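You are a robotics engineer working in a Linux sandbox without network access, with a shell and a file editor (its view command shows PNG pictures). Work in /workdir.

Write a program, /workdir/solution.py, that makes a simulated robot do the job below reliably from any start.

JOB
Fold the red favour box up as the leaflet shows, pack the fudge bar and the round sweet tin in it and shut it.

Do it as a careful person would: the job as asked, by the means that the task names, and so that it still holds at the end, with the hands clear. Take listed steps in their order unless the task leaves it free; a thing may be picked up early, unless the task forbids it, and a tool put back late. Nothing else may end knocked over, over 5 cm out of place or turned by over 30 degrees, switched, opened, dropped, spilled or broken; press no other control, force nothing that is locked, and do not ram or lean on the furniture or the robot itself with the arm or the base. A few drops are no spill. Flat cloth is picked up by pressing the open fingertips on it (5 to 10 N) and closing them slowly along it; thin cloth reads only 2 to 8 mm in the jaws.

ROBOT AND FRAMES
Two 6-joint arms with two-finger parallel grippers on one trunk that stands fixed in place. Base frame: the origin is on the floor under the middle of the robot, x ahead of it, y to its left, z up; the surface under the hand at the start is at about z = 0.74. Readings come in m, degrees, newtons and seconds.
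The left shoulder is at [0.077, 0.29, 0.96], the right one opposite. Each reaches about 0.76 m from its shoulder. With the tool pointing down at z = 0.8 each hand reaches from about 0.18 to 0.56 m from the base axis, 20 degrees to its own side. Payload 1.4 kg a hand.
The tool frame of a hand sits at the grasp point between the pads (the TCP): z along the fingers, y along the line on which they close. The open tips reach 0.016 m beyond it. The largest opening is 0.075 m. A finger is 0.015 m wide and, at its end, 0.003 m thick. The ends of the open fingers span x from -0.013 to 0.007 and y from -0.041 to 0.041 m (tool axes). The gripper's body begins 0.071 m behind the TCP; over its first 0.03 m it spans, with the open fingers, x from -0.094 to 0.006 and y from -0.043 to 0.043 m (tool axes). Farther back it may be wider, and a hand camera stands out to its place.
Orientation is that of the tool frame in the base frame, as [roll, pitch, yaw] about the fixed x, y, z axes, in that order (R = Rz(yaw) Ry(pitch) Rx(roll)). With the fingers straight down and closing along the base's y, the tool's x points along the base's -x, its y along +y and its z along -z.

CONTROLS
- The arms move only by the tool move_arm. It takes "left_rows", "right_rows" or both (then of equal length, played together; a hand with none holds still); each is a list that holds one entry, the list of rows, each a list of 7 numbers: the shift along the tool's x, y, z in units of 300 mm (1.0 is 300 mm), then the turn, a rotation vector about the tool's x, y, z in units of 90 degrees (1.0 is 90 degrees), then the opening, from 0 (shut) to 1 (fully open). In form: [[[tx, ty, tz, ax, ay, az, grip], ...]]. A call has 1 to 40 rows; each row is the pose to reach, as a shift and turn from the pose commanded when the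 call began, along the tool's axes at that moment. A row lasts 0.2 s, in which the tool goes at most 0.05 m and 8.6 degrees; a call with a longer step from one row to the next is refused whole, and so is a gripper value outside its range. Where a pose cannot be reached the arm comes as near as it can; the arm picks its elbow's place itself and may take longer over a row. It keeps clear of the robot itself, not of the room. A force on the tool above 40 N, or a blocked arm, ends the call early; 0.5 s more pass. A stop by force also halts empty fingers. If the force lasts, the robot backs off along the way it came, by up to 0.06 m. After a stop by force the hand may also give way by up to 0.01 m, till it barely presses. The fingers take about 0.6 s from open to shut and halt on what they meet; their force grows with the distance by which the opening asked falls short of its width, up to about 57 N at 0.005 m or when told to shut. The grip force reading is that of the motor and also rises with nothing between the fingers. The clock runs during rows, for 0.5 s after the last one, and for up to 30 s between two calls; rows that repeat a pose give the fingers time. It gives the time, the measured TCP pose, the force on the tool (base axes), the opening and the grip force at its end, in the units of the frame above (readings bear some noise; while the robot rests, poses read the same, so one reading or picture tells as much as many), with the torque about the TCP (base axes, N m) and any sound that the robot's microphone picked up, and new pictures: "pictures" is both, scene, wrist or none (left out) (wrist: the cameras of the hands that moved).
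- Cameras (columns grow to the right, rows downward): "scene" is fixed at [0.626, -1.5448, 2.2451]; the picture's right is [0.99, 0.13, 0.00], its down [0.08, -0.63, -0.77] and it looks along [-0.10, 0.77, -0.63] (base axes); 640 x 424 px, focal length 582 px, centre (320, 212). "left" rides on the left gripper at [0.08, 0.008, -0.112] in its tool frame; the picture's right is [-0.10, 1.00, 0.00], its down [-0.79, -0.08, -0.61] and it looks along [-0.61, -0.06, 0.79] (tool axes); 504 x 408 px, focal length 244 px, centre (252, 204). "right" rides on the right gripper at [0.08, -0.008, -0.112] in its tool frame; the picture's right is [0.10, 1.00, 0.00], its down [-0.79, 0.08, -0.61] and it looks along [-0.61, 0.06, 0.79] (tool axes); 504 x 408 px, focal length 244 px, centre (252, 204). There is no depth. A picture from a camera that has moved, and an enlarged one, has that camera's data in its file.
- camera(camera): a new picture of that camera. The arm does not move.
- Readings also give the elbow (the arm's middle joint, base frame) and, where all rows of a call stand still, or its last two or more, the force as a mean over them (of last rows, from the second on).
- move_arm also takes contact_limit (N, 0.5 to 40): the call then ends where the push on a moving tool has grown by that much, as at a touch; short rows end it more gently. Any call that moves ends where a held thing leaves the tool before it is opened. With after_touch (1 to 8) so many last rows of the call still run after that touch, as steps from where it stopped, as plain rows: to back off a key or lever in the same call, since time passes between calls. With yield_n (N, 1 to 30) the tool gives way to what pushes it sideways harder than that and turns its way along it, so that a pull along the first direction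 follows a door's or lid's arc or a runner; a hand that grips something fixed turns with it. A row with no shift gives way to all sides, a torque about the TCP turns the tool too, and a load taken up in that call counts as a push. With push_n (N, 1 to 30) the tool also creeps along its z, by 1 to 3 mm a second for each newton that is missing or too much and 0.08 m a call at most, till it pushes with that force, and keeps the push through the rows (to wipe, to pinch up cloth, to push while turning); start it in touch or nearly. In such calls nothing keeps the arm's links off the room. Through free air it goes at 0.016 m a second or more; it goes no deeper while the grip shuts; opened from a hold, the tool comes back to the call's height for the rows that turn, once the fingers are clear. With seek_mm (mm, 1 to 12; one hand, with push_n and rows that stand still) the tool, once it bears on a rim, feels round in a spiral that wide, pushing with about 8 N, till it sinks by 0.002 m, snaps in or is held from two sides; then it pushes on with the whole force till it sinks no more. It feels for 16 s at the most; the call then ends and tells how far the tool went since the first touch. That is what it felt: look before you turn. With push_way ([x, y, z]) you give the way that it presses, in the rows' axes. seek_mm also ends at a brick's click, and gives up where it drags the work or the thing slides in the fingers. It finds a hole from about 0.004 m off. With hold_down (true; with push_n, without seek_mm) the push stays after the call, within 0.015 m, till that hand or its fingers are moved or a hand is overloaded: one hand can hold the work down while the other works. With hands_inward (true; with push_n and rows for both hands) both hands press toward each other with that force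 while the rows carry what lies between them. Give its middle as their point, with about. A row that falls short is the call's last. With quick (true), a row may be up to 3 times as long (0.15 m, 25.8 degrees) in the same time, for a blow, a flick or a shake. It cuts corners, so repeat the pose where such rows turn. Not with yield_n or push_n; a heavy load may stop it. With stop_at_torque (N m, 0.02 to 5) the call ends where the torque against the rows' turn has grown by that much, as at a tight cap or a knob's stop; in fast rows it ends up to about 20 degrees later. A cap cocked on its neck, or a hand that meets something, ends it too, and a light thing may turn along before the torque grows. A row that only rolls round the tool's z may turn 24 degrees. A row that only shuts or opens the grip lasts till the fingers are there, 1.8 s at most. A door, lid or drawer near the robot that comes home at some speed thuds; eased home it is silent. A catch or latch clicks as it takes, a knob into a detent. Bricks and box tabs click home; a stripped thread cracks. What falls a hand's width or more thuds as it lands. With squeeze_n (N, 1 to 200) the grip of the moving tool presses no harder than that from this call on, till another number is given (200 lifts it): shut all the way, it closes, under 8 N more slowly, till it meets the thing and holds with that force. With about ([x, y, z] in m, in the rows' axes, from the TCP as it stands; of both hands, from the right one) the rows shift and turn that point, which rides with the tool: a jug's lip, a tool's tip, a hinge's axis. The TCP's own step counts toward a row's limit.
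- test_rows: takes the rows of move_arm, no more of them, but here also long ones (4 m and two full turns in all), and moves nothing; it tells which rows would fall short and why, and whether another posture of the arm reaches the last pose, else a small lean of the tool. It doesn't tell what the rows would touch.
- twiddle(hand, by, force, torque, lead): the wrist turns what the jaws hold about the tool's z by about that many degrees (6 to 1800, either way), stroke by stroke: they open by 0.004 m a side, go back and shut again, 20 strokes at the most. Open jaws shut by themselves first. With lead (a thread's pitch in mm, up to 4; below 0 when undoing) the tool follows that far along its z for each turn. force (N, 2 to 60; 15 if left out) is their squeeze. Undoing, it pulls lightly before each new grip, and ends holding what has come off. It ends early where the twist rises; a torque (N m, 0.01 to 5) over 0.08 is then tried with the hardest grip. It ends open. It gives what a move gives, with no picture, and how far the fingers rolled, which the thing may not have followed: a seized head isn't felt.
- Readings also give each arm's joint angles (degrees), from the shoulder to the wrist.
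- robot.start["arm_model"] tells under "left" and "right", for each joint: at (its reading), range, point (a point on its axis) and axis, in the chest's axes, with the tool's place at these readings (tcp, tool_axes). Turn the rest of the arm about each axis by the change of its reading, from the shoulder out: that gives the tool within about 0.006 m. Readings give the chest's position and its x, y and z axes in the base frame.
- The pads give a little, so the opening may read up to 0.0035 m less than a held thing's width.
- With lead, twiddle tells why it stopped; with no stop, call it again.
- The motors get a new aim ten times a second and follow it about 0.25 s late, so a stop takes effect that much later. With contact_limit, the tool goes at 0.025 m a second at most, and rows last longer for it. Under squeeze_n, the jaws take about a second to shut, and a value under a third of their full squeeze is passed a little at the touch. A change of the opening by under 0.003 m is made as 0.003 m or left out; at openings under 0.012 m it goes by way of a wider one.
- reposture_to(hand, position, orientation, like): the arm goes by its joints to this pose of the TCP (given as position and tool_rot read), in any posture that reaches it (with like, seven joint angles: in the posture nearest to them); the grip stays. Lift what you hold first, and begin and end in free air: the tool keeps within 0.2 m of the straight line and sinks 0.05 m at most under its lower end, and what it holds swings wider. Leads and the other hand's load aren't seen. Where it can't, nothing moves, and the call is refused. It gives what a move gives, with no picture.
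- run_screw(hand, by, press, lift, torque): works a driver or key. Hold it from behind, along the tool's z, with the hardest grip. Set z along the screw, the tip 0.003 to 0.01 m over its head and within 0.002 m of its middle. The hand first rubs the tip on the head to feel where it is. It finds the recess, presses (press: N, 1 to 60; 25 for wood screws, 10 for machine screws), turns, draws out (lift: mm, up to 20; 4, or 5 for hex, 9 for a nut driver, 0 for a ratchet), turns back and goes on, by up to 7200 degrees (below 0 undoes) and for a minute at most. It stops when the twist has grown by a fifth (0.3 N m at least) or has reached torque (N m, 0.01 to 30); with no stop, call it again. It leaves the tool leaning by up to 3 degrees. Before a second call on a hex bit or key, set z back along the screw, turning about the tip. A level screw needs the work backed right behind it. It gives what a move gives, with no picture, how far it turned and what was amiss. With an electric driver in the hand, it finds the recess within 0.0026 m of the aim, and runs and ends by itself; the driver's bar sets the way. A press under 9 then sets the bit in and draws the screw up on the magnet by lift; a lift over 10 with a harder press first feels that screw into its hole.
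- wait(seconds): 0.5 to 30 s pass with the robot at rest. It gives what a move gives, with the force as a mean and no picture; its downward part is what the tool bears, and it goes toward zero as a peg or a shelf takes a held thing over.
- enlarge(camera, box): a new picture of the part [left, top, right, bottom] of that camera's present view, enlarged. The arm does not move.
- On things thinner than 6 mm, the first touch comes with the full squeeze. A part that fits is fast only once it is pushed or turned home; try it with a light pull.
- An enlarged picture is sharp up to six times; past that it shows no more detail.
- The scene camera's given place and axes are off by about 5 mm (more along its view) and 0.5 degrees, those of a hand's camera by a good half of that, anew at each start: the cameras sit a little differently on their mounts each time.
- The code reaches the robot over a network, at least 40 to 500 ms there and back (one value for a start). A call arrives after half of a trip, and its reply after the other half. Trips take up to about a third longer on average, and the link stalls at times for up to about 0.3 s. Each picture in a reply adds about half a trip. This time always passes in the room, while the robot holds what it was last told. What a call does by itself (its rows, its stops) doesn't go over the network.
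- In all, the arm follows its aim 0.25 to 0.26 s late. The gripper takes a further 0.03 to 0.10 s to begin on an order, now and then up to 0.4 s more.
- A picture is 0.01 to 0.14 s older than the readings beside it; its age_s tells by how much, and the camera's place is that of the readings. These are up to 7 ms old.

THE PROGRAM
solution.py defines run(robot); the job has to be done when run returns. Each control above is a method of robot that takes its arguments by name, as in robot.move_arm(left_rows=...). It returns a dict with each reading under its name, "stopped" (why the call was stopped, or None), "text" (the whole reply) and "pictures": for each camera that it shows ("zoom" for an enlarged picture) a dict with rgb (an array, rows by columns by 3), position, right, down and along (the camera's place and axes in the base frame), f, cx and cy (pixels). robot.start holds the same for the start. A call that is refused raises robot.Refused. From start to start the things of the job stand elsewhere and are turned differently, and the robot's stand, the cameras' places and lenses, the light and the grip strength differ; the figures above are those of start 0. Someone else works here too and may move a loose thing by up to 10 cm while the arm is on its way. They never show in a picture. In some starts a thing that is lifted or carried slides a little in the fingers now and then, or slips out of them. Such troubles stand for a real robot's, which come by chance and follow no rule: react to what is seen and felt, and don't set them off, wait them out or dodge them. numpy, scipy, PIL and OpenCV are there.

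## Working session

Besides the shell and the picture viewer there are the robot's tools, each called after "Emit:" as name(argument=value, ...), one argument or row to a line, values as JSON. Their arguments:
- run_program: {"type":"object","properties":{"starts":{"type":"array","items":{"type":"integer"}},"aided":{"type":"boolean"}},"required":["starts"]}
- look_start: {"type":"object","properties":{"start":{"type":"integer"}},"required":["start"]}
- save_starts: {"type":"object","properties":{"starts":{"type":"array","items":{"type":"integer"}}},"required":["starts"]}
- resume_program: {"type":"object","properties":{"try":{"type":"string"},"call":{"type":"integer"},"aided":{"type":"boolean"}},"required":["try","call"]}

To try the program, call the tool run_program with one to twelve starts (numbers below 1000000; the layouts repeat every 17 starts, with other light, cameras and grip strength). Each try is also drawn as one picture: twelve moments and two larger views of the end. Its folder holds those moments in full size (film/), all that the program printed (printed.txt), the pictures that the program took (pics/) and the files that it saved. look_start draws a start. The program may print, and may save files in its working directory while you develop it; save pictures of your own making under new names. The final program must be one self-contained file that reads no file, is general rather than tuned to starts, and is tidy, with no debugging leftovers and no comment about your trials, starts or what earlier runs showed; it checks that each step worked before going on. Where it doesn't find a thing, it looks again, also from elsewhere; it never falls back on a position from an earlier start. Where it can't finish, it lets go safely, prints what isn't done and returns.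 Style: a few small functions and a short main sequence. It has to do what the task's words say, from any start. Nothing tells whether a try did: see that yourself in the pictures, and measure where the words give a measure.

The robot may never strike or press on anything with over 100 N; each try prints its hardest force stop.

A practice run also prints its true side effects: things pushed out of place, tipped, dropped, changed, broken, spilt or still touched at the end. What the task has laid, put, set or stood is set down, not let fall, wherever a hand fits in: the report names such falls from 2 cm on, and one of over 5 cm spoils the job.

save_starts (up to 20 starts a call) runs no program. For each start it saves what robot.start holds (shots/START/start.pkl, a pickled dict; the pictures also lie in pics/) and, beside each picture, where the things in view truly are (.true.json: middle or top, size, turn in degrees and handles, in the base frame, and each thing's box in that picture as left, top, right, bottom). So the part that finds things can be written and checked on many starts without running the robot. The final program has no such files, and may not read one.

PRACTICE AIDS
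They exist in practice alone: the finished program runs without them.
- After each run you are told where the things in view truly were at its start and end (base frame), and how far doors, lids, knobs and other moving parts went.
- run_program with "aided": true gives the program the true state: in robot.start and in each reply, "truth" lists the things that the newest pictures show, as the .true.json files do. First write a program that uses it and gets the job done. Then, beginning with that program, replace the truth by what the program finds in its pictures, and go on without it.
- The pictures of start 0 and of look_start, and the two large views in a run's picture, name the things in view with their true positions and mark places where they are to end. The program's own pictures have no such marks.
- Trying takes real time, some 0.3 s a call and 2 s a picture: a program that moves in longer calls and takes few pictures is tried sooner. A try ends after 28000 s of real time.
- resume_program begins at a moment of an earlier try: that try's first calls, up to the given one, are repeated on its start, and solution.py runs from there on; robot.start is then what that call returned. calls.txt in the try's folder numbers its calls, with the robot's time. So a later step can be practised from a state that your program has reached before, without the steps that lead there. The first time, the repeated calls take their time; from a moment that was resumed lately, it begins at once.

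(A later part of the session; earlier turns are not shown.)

View /workdir/runs/027_start15/film.png

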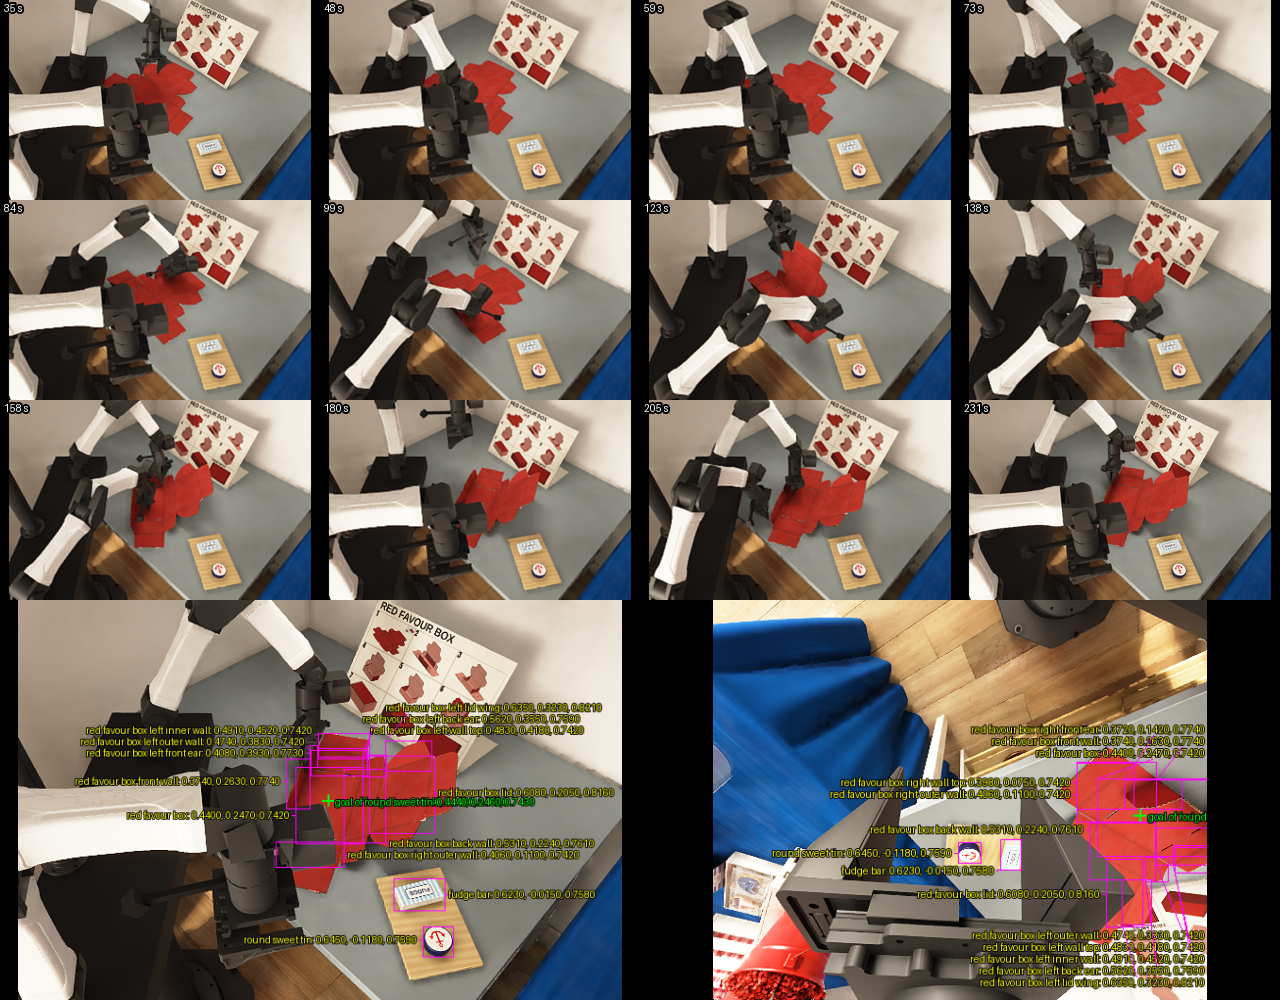

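```bash
cd /workdir/dev
python3 - <<'E'
s=open('src/a_geom.py').read()
i=s.index('def true_tool');j=s.index("# ---------------------------------------------------------------- the box's geometry")
s=s[:i]+'''def true_links(hand, joints, errors):
    """Where the links are at these motor angles, given the errors of the foot, the joints and their sag."""
    links = link_poses(hand, joints)
    centres = (links[..., :6, :3, :3] @ CENTRES[..., None])[..., 0] + links[..., :6, :3, 3]
    load = MASSES @ np.tril(joint_torques(links[..., None, :, :, :], centres, -9.81 * Z))
    links = link_poses(hand, joints + errors[6:12] + errors[12:18] * load)
    return pose(FOOT[hand] + errors[:3], errors[3:6]) @ pose(-FOOT[hand]) @ links


'''+s[j:]
open('src/a_geom.py','w').write(s)
s=open('src/b_vision.py').read()
s=s.replace('''    def tool(self, hand, joints):
        return true_tool(hand, joints, self.state[ERRORS[hand]])
''','''    def links(self, hand, joints):
        return true_links(hand, joints, self.state[ERRORS[hand]])

    def tool(self, hand, joints):
        return self.links(hand, joints)[-1]
''').replace("true_tool(shot.hand, shot.joints, errors) @","true_links(shot.hand, shot.joints, errors)[-1] @")
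open('src/b_vision.py','w').write(s)
s=open('src/c_motion.py').read()
s=s.replace('''def hull(hand, joints, width):
    links = link_poses(hand, joints)[..., BALL_LINK, :3, :]
''','''def hull(links, width):
    links = links[..., BALL_LINK, :3, :]
''')
i=s.index('    def gaps');j=s.index('    def strain')
s=s[:i]+'''    def gaps(self, links, width, panels):
        """How far each ball of this arm is from the card, and from the other arm, the table and the robot's beam."""
        other, big = self.rig.other(self), BALL_RADIUS > 0.005
        others = hull(self.rig.tracker.links(other.hand, other.joints), other.width)[big]
        balls = hull(links, width).reshape(-1, 3)
        card = [distance_to_panel(name, T, balls) for name, T in panels.items()]
        hard = [(cdist(balls, others) - BALL_RADIUS[big]).min(1) - 0.015, norm(balls - balls.clip(*BEAM), axis=1),
                balls[:, 2] - TABLE]
        return np.reshape([np.min(card, 0), np.min(hard, 0)], (2, -1, len(BALL_RADIUS))) - BALL_RADIUS

'''+s[j:]
s=s.replace('''        give = np.degrees(joint_torques(link_poses(self.hand, joints), apply(poses, TIP * Z), step.force) / STIFFNESS)
''','''        links = link_poses(self.hand, joints)
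        give = np.degrees(joint_torques(links, apply(poses, TIP * Z), step.force) / STIFFNESS)
''').replace("self.gaps(joints[room > 0], max","self.gaps(links[room > 0], max")
i=s.index('    def route');j=s.index('    def synchronise')
s=s[:i]+'''    def room(self, joints, width):
        """How far each ball is from anything, at each of these motor angles."""
        return self.gaps(self.rig.tracker.links(self.hand, joints), width, self.rig.panels()).min(0)

    def sweep_of(self, joints, turns):
        """How far the fastest part of the arm goes for these turns of its joints."""
        a, b = (hull(link_poses(self.hand, joints + share * turns), 0) for share in (0, 0.01))
        return 100 * norm(b - a, axis=-1).max(-1)

    def line(self, a, b, spacing):
        return np.linspace(a, b, 2 + int(self.sweep_of((a + b) / 2, b - a) / spacing))[1:]

    def escape(self, joints, width):
        """Small steps that lead from these motor angles away from everything near."""
        way, turn = [joints], np.zeros(6)
        while len(way) < 16:
            turns = turn + RANDOM.normal(0, (0.3, 0.5, 0.7, 1.2, 1.2, 2), (80, 6))
            turns *= 0.008 / self.sweep_of(way[-1], turns)[:, None]
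            options = np.r_[way[-1:], np.clip(way[-1] + turns, LOWEST, HIGHEST)]
            room = self.room(options, width)
            best = np.exp(-room / 0.006).sum(1).argmin()
            if best == 0 or room[0].min() > 0.03:
                break
            turn = options[best] - way[-1]
            way.append(options[best])
        return way

    def route(self, a, b, width):
        """A short way through free air between two sets of motor angles."""
        least = min(0.025, self.room(np.array([a, b]), width).min() - 0.003)

        def near(joints):
            shift = RANDOM.normal((0, 0, 0.06), 0.07)
            return np.clip(joints_for(self.hand, pose(shift) @ link_poses(self.hand, joints)[-1]), LOWEST, HIGHEST)

        def through(stops, spacing):
            return np.concatenate([self.line(*ends, spacing) for ends in zip([a, *stops], [*stops, b])])

        for count in (1, 60, 600):
            ways = [[]] + [[near(a + RANDOM.random(6) * (b - a))] for _ in range(count)]
            ways += [[near(a), near(b)] for _ in range(count)]
            for stops in sorted(ways[:1] if count == 1 else ways, key=lambda stops: len(through(stops, 0.02))):
                if all(self.room(through(stops, spacing), width).min() > least for spacing in (0.08, 0.015)):
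                    return through(stops, 0.04)
        raise Failed(f"there is no free way for the {self.hand} hand")

    def travel(self, T, jaws=JAWS):
        """Go to T through free air."""
        end = self.solve(T)
        if (end < LOWEST).any() or (end > HIGHEST).any():
            raise Failed(f"the {self.hand} hand cannot reach its place")
        leave, arrive = self.escape(self.aim, self.jaws), self.escape(end, jaws)
        way = [(joints, self.jaws) for joints in leave[::-2][::-1]]
        way += [(joints, jaws) for joints in [*self.route(leave[-1], arrive[-1], jaws), *arrive[::-2], end]]
        self.jaws, self.preload = jaws, np.zeros(6)
        self.follow([(joints, self.preload, width) for joints, width in way])

'''+s[j:]
s=s.replace("NO_FORCE = np.zeros(3)\n","NO_FORCE = np.zeros(3)\nRANDOM = np.random.default_rng(0)\n")
open('src/c_motion.py','w').write(s)
s=open('exp.py').read()
i=s.index('def st_back');j=s.index('def st_over')
s=s[:i]+'''def st_back(rig):
    a,b=rig.left,rig.right;c='back wall';w='left lid wing';B=rig.box
    press(b,(82,-40),25,[{},{c:100,'lid':26}],(.7,-.1,.7))
    S=[fork(apply(B,np.array(p)/1000),Z,rig.panels({w:v})) for p,v in(((-175,215,35),18),((-165,215,6),18),((-135,216,4),40))]
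    for x,y,k,l,n in((-125,218,5,1,1),(-100,218,10,4,1),(-100,218,22,10,1),(-100,218,36,16,1),(-100,218,52,20,1),(-100,216,66,22,1),(-100,213,85,25,1),(-100,210,100,27,1),(-100,210,75,12,0),(-100,210,46,0,0),(-165,215,46,0,0)):
        P=rig.panels({c:k,'lid':l,w:25});S.append(fork(apply(P['lid'],np.array((x,y,-1.4))/1000),P['lid'][:3,2],P,torque(rig,c,k)/(y-66)*1000*n,JAWS,.012))
    P=plan(a,S);dirs(rig,P);a.travel(P[0]);look(a);go(a,S,P,1,2);a.trim()
    for i,j in((2,5),(5,9),(9,11),(11,14)): go(a,S,P,i,j);show(a,j);j==11 and view(rig)
    look(a);off(b);show(a)
def st_w3(rig): sync(rig);park(rig.left);cheat(rig,fw=79)
'''+s[j:]
s=s.replace("press(b,(168,0),30,","press(b,(160,0),24,")
open('exp.py','w').write(s)
E
sed -i 's/hull(hand,q,w)/hull(link_poses(hand,q),w)/' base.py
python3 go.py local 15 w3,lift,back,over from=cal set="BOX=(.38,.2,-40)" | cut -c1-200
```

```text
MARK w3 18 t=35 [380 200 0 -40 0] fw:79
24 squeezed l tip -97 210 1 err -4 -2 -1 F -2 -1 25 w58.6/14 [379 201 0 -40 0] llw:2 Lf-/l=28 Lf+/llw=15
25 rolled l tip -100 210 4 err -6 -1 0 F -5 0 17 w51.9/14 [380 201 0 -40 0] llw:50 Lf-/l=28 Lf+/llw=22 Lf-/llw=23
27 pinched l tip -127 216 66 err 0 0 0 F 0 0 0 w75.0/0 [379 201 0 -41 0] llw:17 Lf-/l=39
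MARK lift 27 t=47 [379 201 0 -41 0] fw:78 llw:17
press r [ 6. 11.]
29 hold r tip 85 -44 1 err 3 -4 -1 F 1 -1 28 w-1.8/47 [379 201 -0 -41 0] Rf+/f=19 Rf-/f=9
plan  l
[[-9 -9 -9 -9 -9 -9 -9 -9 -9 -7 -7 -9 -9 -8]
 [ 0  0  0  0  0  0  0  0  0  1  1  0  0 -2]
 [ 5  5  5  5  5  5  5  5  5  7  7  5  5  5]]
34 5 l tip -72 209 56 err -1 0 -1 F -1 0 -1 w75.0/0 [380 201 -0 -41 0] bw:9 l:4 llw:28 Rf+/f=21 Rf-/f=10 Lf+/llw=1 Lf+/l=1
35 9 l tip -83 62 149 err 0 0 0 F 0 2 -1 w75.0/0 [380 201 0 -41 0] bw:65 l:25 llw:17 Rf+/f=20 Rf-/f=10 Lf+/l=2 Lf+/llw=2
36 11 l tip -99 -24 116 err 2 4 2 F 1 3 1 w75.1/1 [380 201 -0 -41 0] bw:91 l:43 Rf+/f=20 Rf-/f=10 Lf+/l=3 Rrails/tf=1
37 14 l tip -135 152 124 err 0 0 0 F 0 0 0 w75.0/0 [380 201 -0 -41 0] bw:39 l:11 Rf+/f=21 Rf-/f=10 Lf+/l=3 Rrails/tf=1
39  l tip -135 152 124 err 0 0 0 F 0 0 0 w75.0/0 [380 201 -0 -41 0] Rf+/f=20 Rf-/f=10
MARK back 39 t=77 [380 201 -0 -41 0] fw:76 bw:39 l:11 llw:17
press r [10000. 10000.]
Traceback (most recent call last):
  File "/tmp/loc15/prog.py", line 834, in st_over
    press(b,(160,0),24,[{},{c:145}],(.7,0,.7));k0=rig.tracker.angle(c)
    ~~~~~^^^^^^^^^^^^^^^^^^^^^^^^^^^^^^^^^^^^^
  File "/tmp/loc15/prog.py", line 811, in press
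    b.travel(pose(.02*Z)@T@pose(-.02*Z),jaws=0);b.move([T,T],force=[0*Z,-n*Z]);show(b,'hold')
    ~~~~~~~~^^^^^^^^^^^^^^^^^^^^^^^^^^^^^^^^^^^
  File "/tmp/loc15/prog.py", line 607, in travel
    raise Failed(f"the {self.hand} hand cannot reach its place")
Failed: the right hand cannot reach its place

39  l tip -135 152 124 err 0 0 0 F 0 0 0 w75.0/0 [380 201 -0 -41 0] 
39  r tip 97 -47 36 err 1 -1 -1 F 0 0 0 w-1.8/48 [380 201 -0 -41 0] 
 real 8s
```

```bash
cd /workdir/dev; python3 - <<'E'
s=open('exp.py').read()
s=s.replace("((-175,215,35),18),((-165,215,6),18),((-135,216,4),40)","((-175,212,35),18),((-165,212,6),18),((-135,210,4),40)")
s=s.replace("((-125,218,5,1,1),(-100,218,10,4,1),(-100,218,22,10,1),(-100,218,36,16,1),(-100,218,52,20,1),(-100,216,66,22,1),(-100,213,85,25,1),(-100,210,100,27,1),(-100,210,75,12,0),(-100,210,46,0,0),(-165,215,46,0,0))","((-125,206,5,1,1),(-100,200,10,4,1),(-100,193,22,10,1),(-100,193,36,16,1),(-100,196,52,19,1),(-100,200,66,20,1),(-100,204,85,22,1),(-100,208,104,24,1),(-100,208,78,10,0),(-100,208,48,0,0),(-165,215,48,0,0))")
s=s.replace('''def press(b,xy,n,states,away):
    rig=b.rig;p=apply(rig.box,np.r_[xy,1.4]/1000);A=ATTITUDES[ATTITUDES[:,:3,2]@rig.box[:3,:3]@unit(np.array(away,float))<-cos(14)];P=tips_at(p,A)
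    c=np.array([b.strain(Step(P,rig.panels(s),-8*Z))[1].sum(0) for s in states]);i=c.sum(0).argmin();print('press',b.hand[0],c[:,i].round());T=P[i]
    b.travel(pose(.02*Z)@T@pose(-.02*Z),jaws=0)''','''LEVEL=np.array([spin(Z,side)@spin(Y,180+tilt) for side in range(0,360,10) for tilt in range(-48,49,6)])
def press(b,xy,n,states,away=None,jaws=0):
    rig=b.rig;p=apply(rig.box,np.r_[xy,1.4]/1000);A=LEVEL if jaws else ATTITUDES
    if away: A=A[A[:,:3,2]@rig.box[:3,:3]@unit(np.array(away,float))<-cos(14)]
    P=tips_at(p,A);c=np.array([b.strain(Step(P,rig.panels(s),-8*Z,jaws))[1].sum(0) for s in states]);i=c.sum(0).argmin();T=P[i];print('press',b.hand[0],c[:,i].round(),-T[:3,2]@rig.box[:3,:3],T[:3,0]@rig.box[:3,:3])
    b.travel(pose(.02*Z)@T@pose(-.02*Z),jaws=jaws)''')
s=s.replace("press(b,(160,0),24,[{},{c:145}],(.7,0,.7))","press(b,(203,0),25,[{},{c:145}],jaws=.055)").replace("[{},{c:100,'lid':26}],(.7,-.1,.7))","[{},{c:104,'lid':26}])")
open('exp.py','w').write(s)
E
python3 go.py local 15 back,over from=lift set="BOX=(.38,.2,-40)" | cut -c1-200
```

```text
press r [2. 2.] [ 0.  -0.2  1. ] [-1. -0.  0.]
29 hold r tip 83 -45 -2 err 1 -5 -3 F 1 0 23 w-1.8/47 [379 201 -0 -41 0] Rf+/f=7 Rf-/f=16
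plan  l 10:c4h6 12:c9
[[-8 -8 -8 -8 -8 -8 -8 -9 -9 -7 -7 -7 -7 -7]
 [-2 -2 -2 -2 -2 -2 -2  0  0  1  1 -1 -1 -1]
 [ 5  5  5  5  5  5  5  5  5  7  7  7  7  7]]
34 5 l tip -70 191 50 err -1 1 -1 F -1 0 -1 w75.0/0 [381 201 -0 -42 0] fw:77 bw:9 l:5 llw:31 Rf+/f=9 Rf-/f=18 Lf+/llw=2
35 9 l tip -86 65 130 err -3 1 -3 F -1 2 -1 w75.1/1 [384 202 0 -43 0] bw:69 l:20 llw:21 Rf+/f=9 Rf-/f=19 Lf+/llw=3
36 11 l tip -105 -31 108 err -4 2 -3 F -2 2 0 w75.0/0 [381 201 0 -42 0] bw:106 l:27 Rf+/f=9 Rf-/f=18 Lf+/llw=4
37 14 l tip -138 139 116 err 0 0 0 F 0 0 0 w75.0/0 [381 201 -0 -42 0] bw:49 l:2 llw:17 Rf+/f=8 Rf-/f=18 Lf+/llw=6 Lf+/l=3 Lf+top/tf=1
39  l tip -141 136 116 err 0 0 0 F 0 0 0 w75.0/0 [381 201 -0 -42 0] Rf+/f=8 Rf-/f=17
MARK back 39 t=74 [381 201 -0 -42 0] fw:77 bw:49 l:2 llw:17
press r [0. 0.] [ 0.2 -0.5  0.9] [ 0.3 -0.8 -0.5]
41 hold r tip 203 -4 -1 err 0 -4 -2 F -1 -3 26 w54.9/1 [381 201 0 -42 0] Rf-/riw=22 Rf+/rwt=4
plan back wall l 1:j5c27
[[-7 -8 -7 -7 -4 -4 -4 -4 -6]
 [ 6  5  6  6  6  6  6  6  5]
 [ 5  3  5  5  7  7  7  7  7]]
  STOP force [-15.  61.  36.]
Traceback (most recent call last):
  File "/tmp/loc15/prog.py", line 612, in travel
    self.follow([(joints, self.preload, width) for joints, width in way])
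    ~~~~~~~~~~~^^^^^^^^^^^^^^^^^^^^^^^^^^^^^^^^^^^^^^^^^^^^^^^^^^^^^^^^^^
  File "/tmp/loc15/prog.py", line 735, in _checked
    return _follow(arm,rows,**o)
  File "/tmp/loc15/prog.py", line 508, in follow
    raise Failed(f"the {self.hand} hand was stopped on its way")
Failed: the left hand was stopped on its way

42  l tip -117 176 50 err 0 0 0 F -1 1 3 w2.3/57 [383 187 -0 -41 0] bw:5 l:21 llw:29 Rf+/rwt=56 Rf-/riw=22 Lf+/llw=85 Lf-/llw=74
42  r tip 212 -10 0 err 9 -10 -2 F 6 -4 33 w54.8/2 [383 187 -0 -41 0] 
 real 12s
```

```bash
cd /workdir/dev; python3 - <<'E'
s=open('exp.py').read()
s=s.replace("(-165,215,48,0,0))","(-140,208,48,0,0),(-190,208,48,0,0))").replace("(11,14)): go","(11,15)): go").replace("(-100,204,85,22,1),(-100,208,104,24,1),(-100,208,78","(-96,202,85,22,1),(-92,204,106,24,1),(-100,208,78")
open('exp.py','w').write(s)
E
python3 go.py local 15 back,over from=lift set="BOX=(.38,.2,-40)" | cut -c1-200 | tail -n +6
```

```text
 [ 5  5  5  5  5  5  5  7  7  7  8  7  7  7  7]]
34 5 l tip -70 191 50 err -1 1 -1 F -1 0 -1 w75.0/0 [381 201 -0 -42 0] fw:77 bw:9 l:5 llw:31 Rf+/f=9 Rf-/f=18 Lf+/llw=2
35 9 l tip -85 67 112 err -7 -1 -6 F -3 2 -1 w75.1/1 [386 203 3 -44 2] bw:59 l:27 row:2 llw:49 Rf+/f=10 Rf-/f=21 Lf+/llw=4
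36 11 l tip -115 -30 92 err -20 3 -9 F -7 4 -1 w75.0/0 [383 202 4 -43 2] bw:109 l:22 rbe:-2 llw:52 Rf+/f=10 Rf-/f=25 Lf+/llw=9
37 15 l tip -163 134 111 err 0 0 0 F 0 0 0 w75.0/0 [387 203 -0 -45 0] bw:52 l:2 row:0 llw:23 Rf+/f=10 Rf-/f=20 Lf+/llw=8
39  l tip -175 117 111 err 0 0 0 F 0 0 0 w75.0/0 [387 203 -0 -45 0] Rf+/f=8 Rf-/f=17
MARK back 39 t=75 [387 203 -0 -45 0] fw:77 bw:52 l:2 rbe:-2 llw:23
press r [0. 0.] [ 0.2 -0.5  0.9] [ 0.4 -0.8 -0.5]
41 hold r tip 203 -4 0 err 0 -4 -2 F -1 -3 26 w55.0/0 [387 203 0 -45 0] Rf-/riw=22 Rf+/rwt=4 Rf+/riw=2
plan back wall l 1:j5c8h7
[[-7 -8 -7 -7 -4 -4 -4 -4 -6]
 [ 5  5  5  5  6  6  6  6  5]
 [ 5  3  5  5  7  7  7  7  7]]
43 4 l tip -88 69 53 err 0 1 -1 F -1 4 2 w-1.8/47 [386 202 0 -44 0] bw:91 l:0 Rf+/rwt=9 Rf+/riw=1 Rf-/riw=22 Lf-/bw=5
  STOP force [ 8. 19. 36.]
Traceback (most recent call last):
  File "/tmp/loc15/prog.py", line 483, in move
    self.follow(rows, **options)
    ~~~~~~~~~~~^^^^^^^^^^^^^^^^^
  File "/tmp/loc15/prog.py", line 735, in _checked
    return _follow(arm,rows,**o)
  File "/tmp/loc15/prog.py", line 508, in follow
    raise Failed(f"the {self.hand} hand was stopped on its way")
Failed: the left hand was stopped on its way

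44  l tip -87 37 46 err 0 0 0 F -5 10 13 w-1.8/48 [382 196 0 -42 0] bw:116 l:-5 rlw:-8 Lf-/bw=36 Rf+/rwt=31 Rf-/riw=20 Rf+top/rlw=13 Lf+/bw=10
44  r tip 205 -4 0 err 2 -4 -2 F 3 -3 25 w55.0/0 [382 196 0 -42 0] 
 real 13s
```

```bash
cd /workdir/dev; python3 - <<'E'
s=open('exp.py').read()
s=s.replace("[{},{c:145}],jaws","[{c:k} for k in range(70,150,15)],jaws").replace("[{},{c:104,'lid':26}])","[{c:k,'lid':26} for k in range(60,110,15)])").replace("(-96,202,85,22,1),(-92,204,106,24,1)","(-100,204,85,22,1),(-100,208,106,24,1)")
open('exp.py','w').write(s)
E
python3 go.py local 15 back,over,toB,ears,hl,sr from=lift | cut -c1-200 | grep -v '^ *\[' | tail -n +3
```

```text
plan  l 10:c7 11:c4 12:c9
34 5 l tip -70 191 50 err -1 1 -1 F -1 0 -1 w75.0/0 [381 201 -0 -42 0] fw:77 bw:9 l:5 llw:31 Rf+/f=9 Rf-/f=18 Lf+/llw=2
35 9 l tip -85 67 112 err -7 -1 -6 F -3 2 -1 w75.1/1 [386 203 3 -44 2] bw:59 l:27 row:2 llw:49 Rf+/f=10 Rf-/f=21 Lf+/llw=4
36 11 l tip -119 -34 100 err -14 0 -4 F -4 2 1 w75.0/0 [380 201 0 -42 0] bw:106 l:28 rbe:-2 row:0 llw:29 Rf+/f=10 Rf-/f=24 Lf+/llw=9 Lrails/tf=6
37 15 l tip -163 134 111 err 0 0 0 F 0 0 0 w75.0/0 [381 201 -0 -42 0] bw:50 l:8 tf:4 llw:17 Rf+/f=10 Rf-/f=20 Lf+/llw=4 Lf+/l=3 Lrails/tf=6 Lf+top/tf=1
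39  l tip -166 131 111 err 0 0 0 F 0 0 0 w75.0/0 [381 201 -0 -42 0] Rf+/f=8 Rf-/f=17
MARK back 39 t=75 [381 201 -0 -42 0] fw:77 bw:50 l:8 tf:4 rbe:-1 llw:17
press r [0. 0. 0. 3. 1. 0.] [ 0.4 -0.5  0.7] [ 0.5 -0.6 -0.7]
41 hold r tip 205 -4 0 err 2 -4 -1 F 0 -6 28 w54.9/2 [381 201 0 -42 0] Rf-/riw=27 Rf+/riw=2
plan back wall l 1:j14
43 4 l tip -88 70 53 err 0 0 0 F -1 3 0 w-1.9/47 [380 200 0 -41 0] bw:88 l:6 Rf+/riw=8 Rf-/riw=27 Lrails/llw=1 Lf+/bw=4
45 7 l tip -88 29 31 err 0 2 3 F -6 6 15 w-1.8/48 [380 200 -0 -41 0] bw:142 rbe:-4 lbe:-4 Lf+/bw=11 Rf+/riw=10 Rf-/riw=28 Lf-/bw=6
46 9 l tip -88 88 52 err 0 0 0 F 0 0 0 w-1.8/48 [379 200 0 -41 0] bw:76 l:8 Lf+/bw=11 Lf-/bw=6 Rf+/riw=11 Rf-/riw=26
MARK over 50 t=108 [351 169 -0 -32 0] fw:76 bw:77 l:7 tf:3 rbe:-4 llw:16
hold l 2.0 [-1.   0.  -0.1]
52 closed l tip 0 -74 30 err 0 0 1 F 0 -1 4 w2.4/57 [351 169 -0 -32 0] lbe:-0 Rf+/riw=10 Rf-/riw=29 Lf+/lbe=2 Lf-/llw=1 Lf+/fw=57 Lf-/fw=57
settle [351.2 169.2] -31.5 76 [351 169 -0 -32 0] fw:76 bw:77 l:7 tf:3 rbe:-4 llw:16
settle [351.6 169.4] -31.7 90 [351 169 -0 -32 0] fw:90 bw:77 l:7 tf:3 rbe:-4 llw:16
54 carried l tip -61 33 31 err 2 0 0 F 0 0 0 w2.3/57 [383 228 0 -90 0] bw:73 Lf+/fw=75 Lf-/fw=81
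MARK toB 57 t=125 [388 228 -0 -90 0] fw:78 bw:73 l:7 tf:3 rbe:-4 llw:16
press r [0.] [ 0.4 -0.2  0.9] [ 0.9 -0.1 -0.4]
59 hold r tip 43 -3 0 err 3 -3 -2 F 2 -1 13 w-1.8/48 [388 228 -0 -90 0] Lf+/fw=60 Lf-/fw=61 Rf+/f=15 Rf-/f=8
plan left back ear l 0:c12 1:c4 2:c5 3:c20 4:c20
61 swept l tip -75 47 43 err -1 2 0 F -2 0 1 w-1.8/48 [388 228 -0 -90 0] bw:75 lbe:138 llw:35 Rf+/f=10 Rf-/f=5 Lf+/lbe=2 Lrails/llw=3 Lf-/lbe=3
63  l tip -129 39 45 err 0 1 0 F 0 0 0 w-1.8/48 [388 228 -0 -90 0] bw:73 lbe:76 Rf+/f=9 Rf-/f=4 Lf-/lbe=3
plan left front ear l
65 swept l tip -75 -43 41 err -1 -1 -1 F -2 1 1 w-1.8/47 [388 228 -0 -90 0] lfe:138 Rf+/f=8 Rf-/f=3 Lf-/lfe=2 Lf+/lfe=3
67  l tip -128 -35 44 err 0 0 0 F 0 0 0 w-1.8/48 [388 228 -0 -90 0] fw:76 lfe:75 Rf+/f=8 Rf-/f=3 Lf+/lfe=3
press l [0.] [-0.4 -0.   0.9] [-0.9  0.2 -0.4]
72 hold l tip -41 -1 2 err -1 -1 1 F -2 -1 20 w-1.8/48 [388 228 -0 -90 0] Rf+/f=8 Rf-/f=3 Lf+/f=8 Lf-/f=11
plan right back ear r 1:c12 2:c9
74 swept r tip 76 49 43 err 1 4 -1 F 3 -1 0 w-1.8/47 [388 228 -0 -90 0] rbe:139 Lf+/f=10 Lf-/f=13 Rrails/f=7 Rf+/rbe=3 Rf-/rbe=0
76  r tip 128 39 46 err 0 0 0 F 0 0 0 w-1.8/48 [388 228 -0 -90 0] rbe:76 Lf+/f=10 Lf-/f=13 Rf+/rbe=3
plan right front ear r
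78 swept r tip 76 -47 40 err 2 -3 -3 F 3 1 0 w-1.8/48 [388 228 -0 -90 0] fw:74 rfe:139 Lf+/f=10 Lf-/f=13 Rf-/rfe=2 Rf+/rfe=3
80  r tip 128 -36 45 err 0 1 0 F 0 0 0 w-1.8/48 [388 228 -0 -90 0] rfe:76 Lf+/f=9 Lf-/f=13 Rf+/rfe=3 Rf-/rfe=1
MARK ears 83 t=204 [388 228 -0 -90 0] fw:73 bw:72 l:5 rfe:76 rbe:76 lfe:75 lbe:75 llw:33
hold l 2.0 [-0.9  0.1 -0.3]
85 closed l tip -55 -75 30 err 0 0 1 F -1 -3 8 w2.4/57 [388 228 -0 -90 0] tf:1 Lf+/f=9 Lf-/f=13 Lf+/fw=57 Lf-/fw=57
settle [388.2 228.2] -90.2 73 [388 228 -0 -90 0] fw:73 bw:72 l:5 rfe:76 rbe:76 lfe:75 lbe:75 llw:33
settle [390.  228.4] -90.1 90 [390 228 -0 -90 0] fw:90 bw:73 l:5 rfe:76 rbe:75 lfe:74 lbe:75 llw:33
MARK hl 86 t=211 [390 228 -0 -90 0] fw:90 bw:73 l:5 rfe:76 rbe:75 lfe:74 lbe:75 llw:33
plan right r
88 tilted l tip -60 -67 40 err -1 0 -1 F 0 0 0 w2.3/57 [389 230 11 -90 5] fw:88 low:5 Lf+/fw=65 Lf-/fw=66
89 under r tip 220 3 18 err 4 3 -2 F 8 1 2 w-1.8/48 [387 249 5 -89 2] fw:90 row:2 rwt:7 riw:9 low:1 Lf+/fw=67 Lf-/fw=67 Rf+/riw=3 Rf-/riw=8
91 5 r tip 159 0 87 err -1 -1 1 F 0 0 0 w20.0/0 [391 227 -0 -90 0] row:1 rwt:4 riw:4 Lf+/fw=67 Lf-/fw=67 Rf+/riw=1 Rf-/riw=8
92 7 r tip 106 -1 73 err -1 -4 -2 F 0 0 0 w70.0/0 [392 226 -0 -90 0] Lf+/fw=62 Lf-/fw=63
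93 8 r tip 94 -4 60 err -2 -6 -4 F 0 0 0 w60.0/0 [392 226 -0 -90 0] Lf+/fw=62 Lf-/fw=63
94 9 r tip 90 -7 45 err 0 -7 -7 F 0 0 0 w45.0/0 [392 226 -0 -90 0] rfe:72 Lf+/fw=62 Lf-/fw=63
95 10 r tip 96 -4 31 err 2 -4 -5 F 0 0 2 w36.0/0 [392 226 -0 -90 0] rfe:62 Lf+/fw=59 Lf-/fw=59 Rf-/rfe=3
96 11 r tip 95 -3 23 err -1 -3 -3 F -1 0 3 w28.0/0 [392 226 -0 -90 0] rfe:56 Lf+/fw=58 Lf-/fw=58 Rf-/rfe=2 Rf-mid/rfe=5
97 12 r tip 106 -5 19 err 1 -5 -5 F -1 0 3 w10.0/0 [392 226 -0 -90 0] rfe:53 Lf+/fw=62 Lf-/fw=62 Rf-mid/rfe=3
98 nipped r tip 107 -6 19 err 2 -6 -5 F -1 0 1 w-1.8/48 [392 226 -0 -90 0] rfe:59 Lf+/fw=63 Lf-/fw=63 Rf-mid/rfe=1
100 free r tip 103 -9 92 err 0 -1 -1 F 0 0 0 w40.0/0 [392 226 -0 -90 0] rfe:67 Lf+/fw=62 Lf-/fw=63 Rf-mid/rfe=3 Rf-/rfe=1
MARK sr 100 t=234 [392 226 -0 -90 0] fw:89 bw:73 l:5 rfe:67 rbe:75 rwt:3 riw:4 lfe:74 lbe:74 llw:33
 real 43s
```

```bash
cd /workdir/dev; python3 - <<'E'
s=open('src/c_motion.py').read()
s=s.replace('''    def panels(self, angles=None):''','''    def panels(self, angles=None, moved=np.eye(4)):''').replace("panel_poses(self.box, [(angles","panel_poses(moved @ self.box, [(angles")
open('src/c_motion.py','w').write(s)
s=open('exp.py').read()
s=s.replace("off(b);park(a);look(b);park(b)","look(b);off(b);park(a);park(b)").replace("carry(a,.365,.245,-66)","carry(a,.35,.24,-40)")
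i=s.index('def side_wall');j=s.index('def st_hl')
s=s[:i]+'''def side_wall(a,side,s):
    rig=a.rig;b=rig.other(a);sync(rig);B=rig.box;out=s*B[:3,0];n=f'{side} inner wall';G=b.goal;E=B@pose(-s*.108*X);tilt=lambda k:pose(.002*Z)@E@spin(Y,-s*k)@inv(E)
    def make(sg):
        S=[finger(apply(B,np.array((s*x,0,z))/1000),out,0,100,P,0*Z,sg) for x,z,P in((268,12,rig.panels()),(222,10,rig.panels(chain(side,12,4,3))),(208,40,rig.panels(chain(side,23,8,7))))]
        for x,k,off,jaws,tol,f in((213,(32,11,10),0,0,100,(-1,1)),(214,(55,13,11),0,0,70,(-1,1)),(215,(75,15,13),0,0.02,60,(-1,0)),(216,(92,18,15),0,.06,45,(-2,-1)),(216,(92,32,28),0,.07,30,(-2,-2)),(217,(92,47,43),0,.06,20,(-3,-3)),(218,(92,62,56),0,.05,0,(-2,-5))):
            P=rig.panels(k and chain(side,*k));S.append(finger(apply(P[n],np.array((s*x,0,-1.4-off))/1000),out,jaws,tol,P,f[0]*out+f[1]*Z,sg))
        for x,z,jaws,k,f in((76,34,.038,(72,66),-5),(82,26,.028,(80,73),-5),(100,24,.01,(90,90),-5)):
            S.append(finger(apply(B,np.array((s*x,0,z))/1000),out,jaws,0,rig.panels(chain(side,90,*k)),f*Z,sg))
        return S
    S,P=either(a,make,side);dirs(rig,P);a.travel(P[0],jaws=0)
    b.move([tilt(10)@G]);show(b,'tilted')
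    go(a,S,P,1,2);LOCAL(rig) or save(a.shoot().rgb);show(a,'under');zoom(rig,(s*.1,0,.04),.2,(s*.05,-.4,.1))
    b.move([G,G],force=[0*Z,-15*Z])
    for i,j in((2,5),(5,7),(7,9),(9,10),(10,11),(11,12),(12,13)):
        go(a,S,P,i,j)
        if LOCAL(rig): j>7 and zoom(rig,(s*.1,0,.04),.08,(-s*.05,-.2,.07))
        else: save(b.shoot().rgb);save(a.shoot().rgb)
        show(a,j)
    a.move([P[-1]]*3,force=-6*Z,jaws=0);show(a,'nipped');zoom(rig,(s*.1,0,.04),.08,(-s*.05,-.2,.07))
    a.move([P[-1],pose(.06*Z)@P[-1]@pose(-.01*Z)],jaws=.04);look(a,not LOCAL(rig));show(a,'free')
'''+s[j:]
open('exp.py','w').write(s)
E
python3 go.py local 15 front,lift,back,over,toB,ears,hl,sr from=cal | cut -c1-200 > /tmp/o; grep MARK /tmp/o; sed -n '/MARK hl/,$p' /tmp/o; python3 go.py real 15 front,lift,back,over,toB,ears,hl,sr from=cal
```

```text
MARK front 39 t=67 [353 241 -0 -40 0] fw:78 rfe:-4 lfe:-4
MARK lift 48 t=79 [350 243 0 -41 0] fw:77 rfe:-4 lfe:-4 llw:18
MARK back 60 t=108 [361 246 -0 -47 0] fw:76 bw:45 l:11 tf:4 rfe:-3 lfe:-3 llw:17
MARK over 71 t=142 [338 202 -0 -35 0] fw:75 bw:43 l:5 tf:3 rfe:-4 lfe:-3 llw:47
MARK toB 78 t=158 [388 228 -0 -90 0] fw:78 bw:43 l:5 tf:2 rfe:-4 lfe:-3 llw:47
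MARK ears 104 t=241 [388 227 -0 -90 0] fw:73 bw:43 l:6 rfe:76 rbe:74 lfe:75 lbe:73 llw:45
MARK hl 107 t=248 [391 227 -0 -90 0] fw:89 bw:43 l:6 rfe:76 rbe:74 lfe:75 lbe:73 llw:45
MARK sr 121 t=270 [393 226 -0 -90 0] fw:89 bw:43 l:6 rfe:67 rbe:74 rwt:14 riw:5 lfe:74 lbe:73 low:2 llw:44
MARK hl 107 t=248 [391 227 -0 -90 0] fw:89 bw:43 l:6 rfe:76 rbe:74 lfe:75 lbe:73 llw:45
plan right r 9:h5 10:c4h3
[[ 9  9  9  9  9  7  6  4  2  0  0  0  0]
 [-1 -1 -1 -1 -1 -1 -1 -2 -4 -6 -6 -6 -6]
 [ 5  5  5  5  5  7  8  9  9  8  8  8  8]]
109 tilted l tip -63 -67 41 err -1 0 0 F 0 0 0 w2.4/57 [391 230 16 -91 8] fw:88 low:7 Lf+/fw=67 Lf-/fw=67
110 under r tip 222 0 10 err 0 0 0 F 0 0 0 w-1.8/48 [390 231 14 -91 6] low:6 Lf+/fw=66 Lf-/fw=66
112 5 r tip 155 0 95 err -1 0 3 F 0 0 0 w-1.8/48 [392 226 -0 -90 0] fw:89 row:1 rwt:14 riw:6 low:2 Lf+/fw=64 Lf-/fw=68 Rf+/riw=3 Rf-/riw=3
113 7 r tip 106 0 85 err -2 -1 1 F 0 0 0 w60.0/0 [393 226 -0 -90 0] Lf+/fw=63 Lf-/fw=66
114 9 r tip 87 -1 63 err -6 -3 -1 F 0 0 0 w60.0/0 [393 226 -0 -90 0] Lf+/fw=63 Lf-/fw=65
115 10 r tip 87 -7 45 err -4 -7 -6 F 0 0 0 w50.0/0 [393 226 -0 -90 0] rfe:73 Lf+/fw=63 Lf-/fw=64
116 11 r tip 97 -4 29 err 2 -4 -5 F 0 0 0 w38.0/0 [393 226 -0 -90 0] rfe:61 Lf+/fw=58 Lf-/fw=58 Rf-/rfe=2
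117 12 r tip 98 0 25 err 2 0 -1 F 1 2 3 w28.0/0 [393 226 -0 -90 0] rfe:58 Lf+/fw=62 Lf-/fw=63 Rf-/rfe=1 Rf-mid/rfe=4
118 13 r tip 105 -5 19 err 0 -5 -5 F -1 1 0 w10.0/0 [393 226 -0 -90 0] rfe:53 Lf+/fw=60 Lf-/fw=61 Rf-mid/rfe=3
119 nipped r tip 107 -6 19 err 2 -6 -5 F -1 0 1 w-1.8/47 [393 226 -0 -90 0] rfe:58 Lf+/fw=59 Lf-/fw=59 Rf-mid/rfe=1
121 free r tip 104 -9 92 err 0 -1 -1 F 0 0 0 w40.0/0 [393 226 -0 -90 0] rfe:67 Lf+/fw=64 Lf-/fw=65 Rf-mid/rfe=3 Rf-/rfe=1
MARK sr 121 t=270 [393 226 -0 -90 0] fw:89 bw:43 l:6 rfe:67 rbe:74 rwt:14 riw:5 lfe:74 lbe:73 low:2 llw:44
 real 43s
resume try 020_start15 call 16
```

```bash
cd /workdir/dev; sed -n '/MARK lift/,/MARK over/p' /tmp/o; python3 go.py local 15 sr from=hl exp=dbg.py cols=5 set="CALLS=[112];EVERY=2;WATCH=['row','rwt','riw'];HAND='right';EYE=(0,-.3,.03);AT=(.19,0,.05);HALF=.08" | tail -n +7
```

```text
MARK lift 48 t=79 [350 243 0 -41 0] fw:77 rfe:-4 lfe:-4 llw:18
press r [1. 1. 7. 3.] [ 0.  -0.2  1. ] [-1. -0.  0.]
50 hold r tip 86 -44 -2 err 4 -4 -4 F 1 -1 23 w-1.8/47 [350 243 -0 -41 0] Rf+/f=7 Rf-/f=16
plan  l 10:j5c5h106 12:c6
[[-9 -9 -9 -9 -9 -9 -9 -9 -9 -7 -7 -7 -4 -4 -4]
 [ 0  0  0  0  0  0  0  0  0  1  1  1  1  1  1]
 [ 5  5  5  5  5  5  5  5  5  7  7  7  9  9  9]]
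55 5 l tip -72 193 52 err -1 1 -1 F -1 0 -1 w75.0/0 [352 244 0 -42 0] bw:9 l:3 llw:29 Rf+/f=8 Rf-/f=18 Lf+/llw=2
56 9 l tip -92 61 120 err -2 0 -2 F 0 3 0 w75.0/0 [351 243 -0 -41 0] bw:65 l:23 llw:18 Rf+/f=9 Rf-/f=19 Lf+/llw=2 Lf+/l=3
57 11 l tip -108 -30 100 err 0 1 0 F 1 2 1 w75.0/0 [345 242 -0 -39 0] bw:101 l:32 Rf+/f=9 Rf-/f=18 Lf+/l=4
58 15 l tip -174 126 103 err 0 0 0 F 0 0 0 w75.0/0 [361 246 -0 -47 0] bw:45 l:11 tf:4 Rf+/f=9 Rf-/f=19 Lf+/l=4 Lf+top/tf=2 Lrails/tf=21 Lf+/tf=16 Lf+/llw=1
60  l tip -190 100 103 err 0 0 0 F 0 0 0 w75.0/0 [361 246 -0 -47 0] Rf+/f=8 Rf-/f=17
MARK back 60 t=108 [361 246 -0 -47 0] fw:76 bw:45 l:11 tf:4 rfe:-3 lfe:-3 llw:17
press r [0. 0. 0. 0. 0. 0.] [ 0.6 -0.4  0.7] [ 0.6 -0.4 -0.7]
62 hold r tip 206 -3 0 err 3 -3 -1 F 1 -5 27 w54.9/1 [361 246 0 -47 0] Rf-/riw=26 Rf+/riw=2
plan back wall l 0:c3 1:c90 2:c5
[[-7 -7 -5 -5 -5 -5 -5 -5 -6]
 [ 2  2  6  6  6  6  6  6  4]
 [ 7  7  7  7  7  7  7  7  7]]
64 4 l tip -94 76 47 err -6 4 -6 F -10 7 3 w-1.9/47 [347 219 22 -39 9] bw:27 l:-4 rbe:3 row:4 rwt:4 llw:70 Rf+/riw=20 Rf-/riw=26 Lf+/llw=1 Lf+mid/llw=3 Lf+/bw=10 Lbracket/llw=12
66 7 l tip -100 48 9 err -12 20 -19 F -23 11 7 w-1.9/47 [338 202 0 -34 0] l:-2 row:-0 rwt:-1 llw:96 Lf+/bw=11 Lbracket/llw=8 Rf+/riw=28 Rf-/riw=17 Lrails/l=11 Lf-/l=7 Lf-/llw=6 Lrails/llw=8
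67 9 l tip -88 87 52 err 0 0 0 F 0 0 0 w-1.8/48 [338 202 0 -35 0] bw:43 l:5 rbe:1 llw:48 Lf+/bw=6 Lrails/l=11 Lrails/llw=7 Lbracket/llw=7 Lf-/llw=2 Rf+/riw=25 Rf-/riw=17
MARK over 71 t=142 [338 202 -0 -35 0] fw:75 bw:43 l:5 tf:3 rfe:-4 lfe:-3 llw:47
    [ 23.  48. 120. -29. -49.  43.] [221.  -3.  13.] row:9 rwt:5 riw:4 Rf+/riw=1
    [ 24.  44. 120. -26. -48.  44.] [212.  -3.  32.] row:13 rwt:11 riw:9 Rf+/riw=1
    [ 26.  42. 119. -24. -47.  46.] [201.  -3.  50.] row:17 rwt:18 riw:15 Rf+/riw=2
    [ 27.  39. 118. -22. -46.  47.] [188.  -3.  66.] row:18 rwt:31 riw:26 Rf+/riw=3
    [ 30.  38. 116. -20. -44.  50.] [171.  -3.  82.] row:18 rwt:44 riw:32 Rf+/riw=2
    [ 31.  37. 114. -19. -44.  51.] [155.  -3.  98.] row:1 rwt:14 riw:6
 real 5s
```

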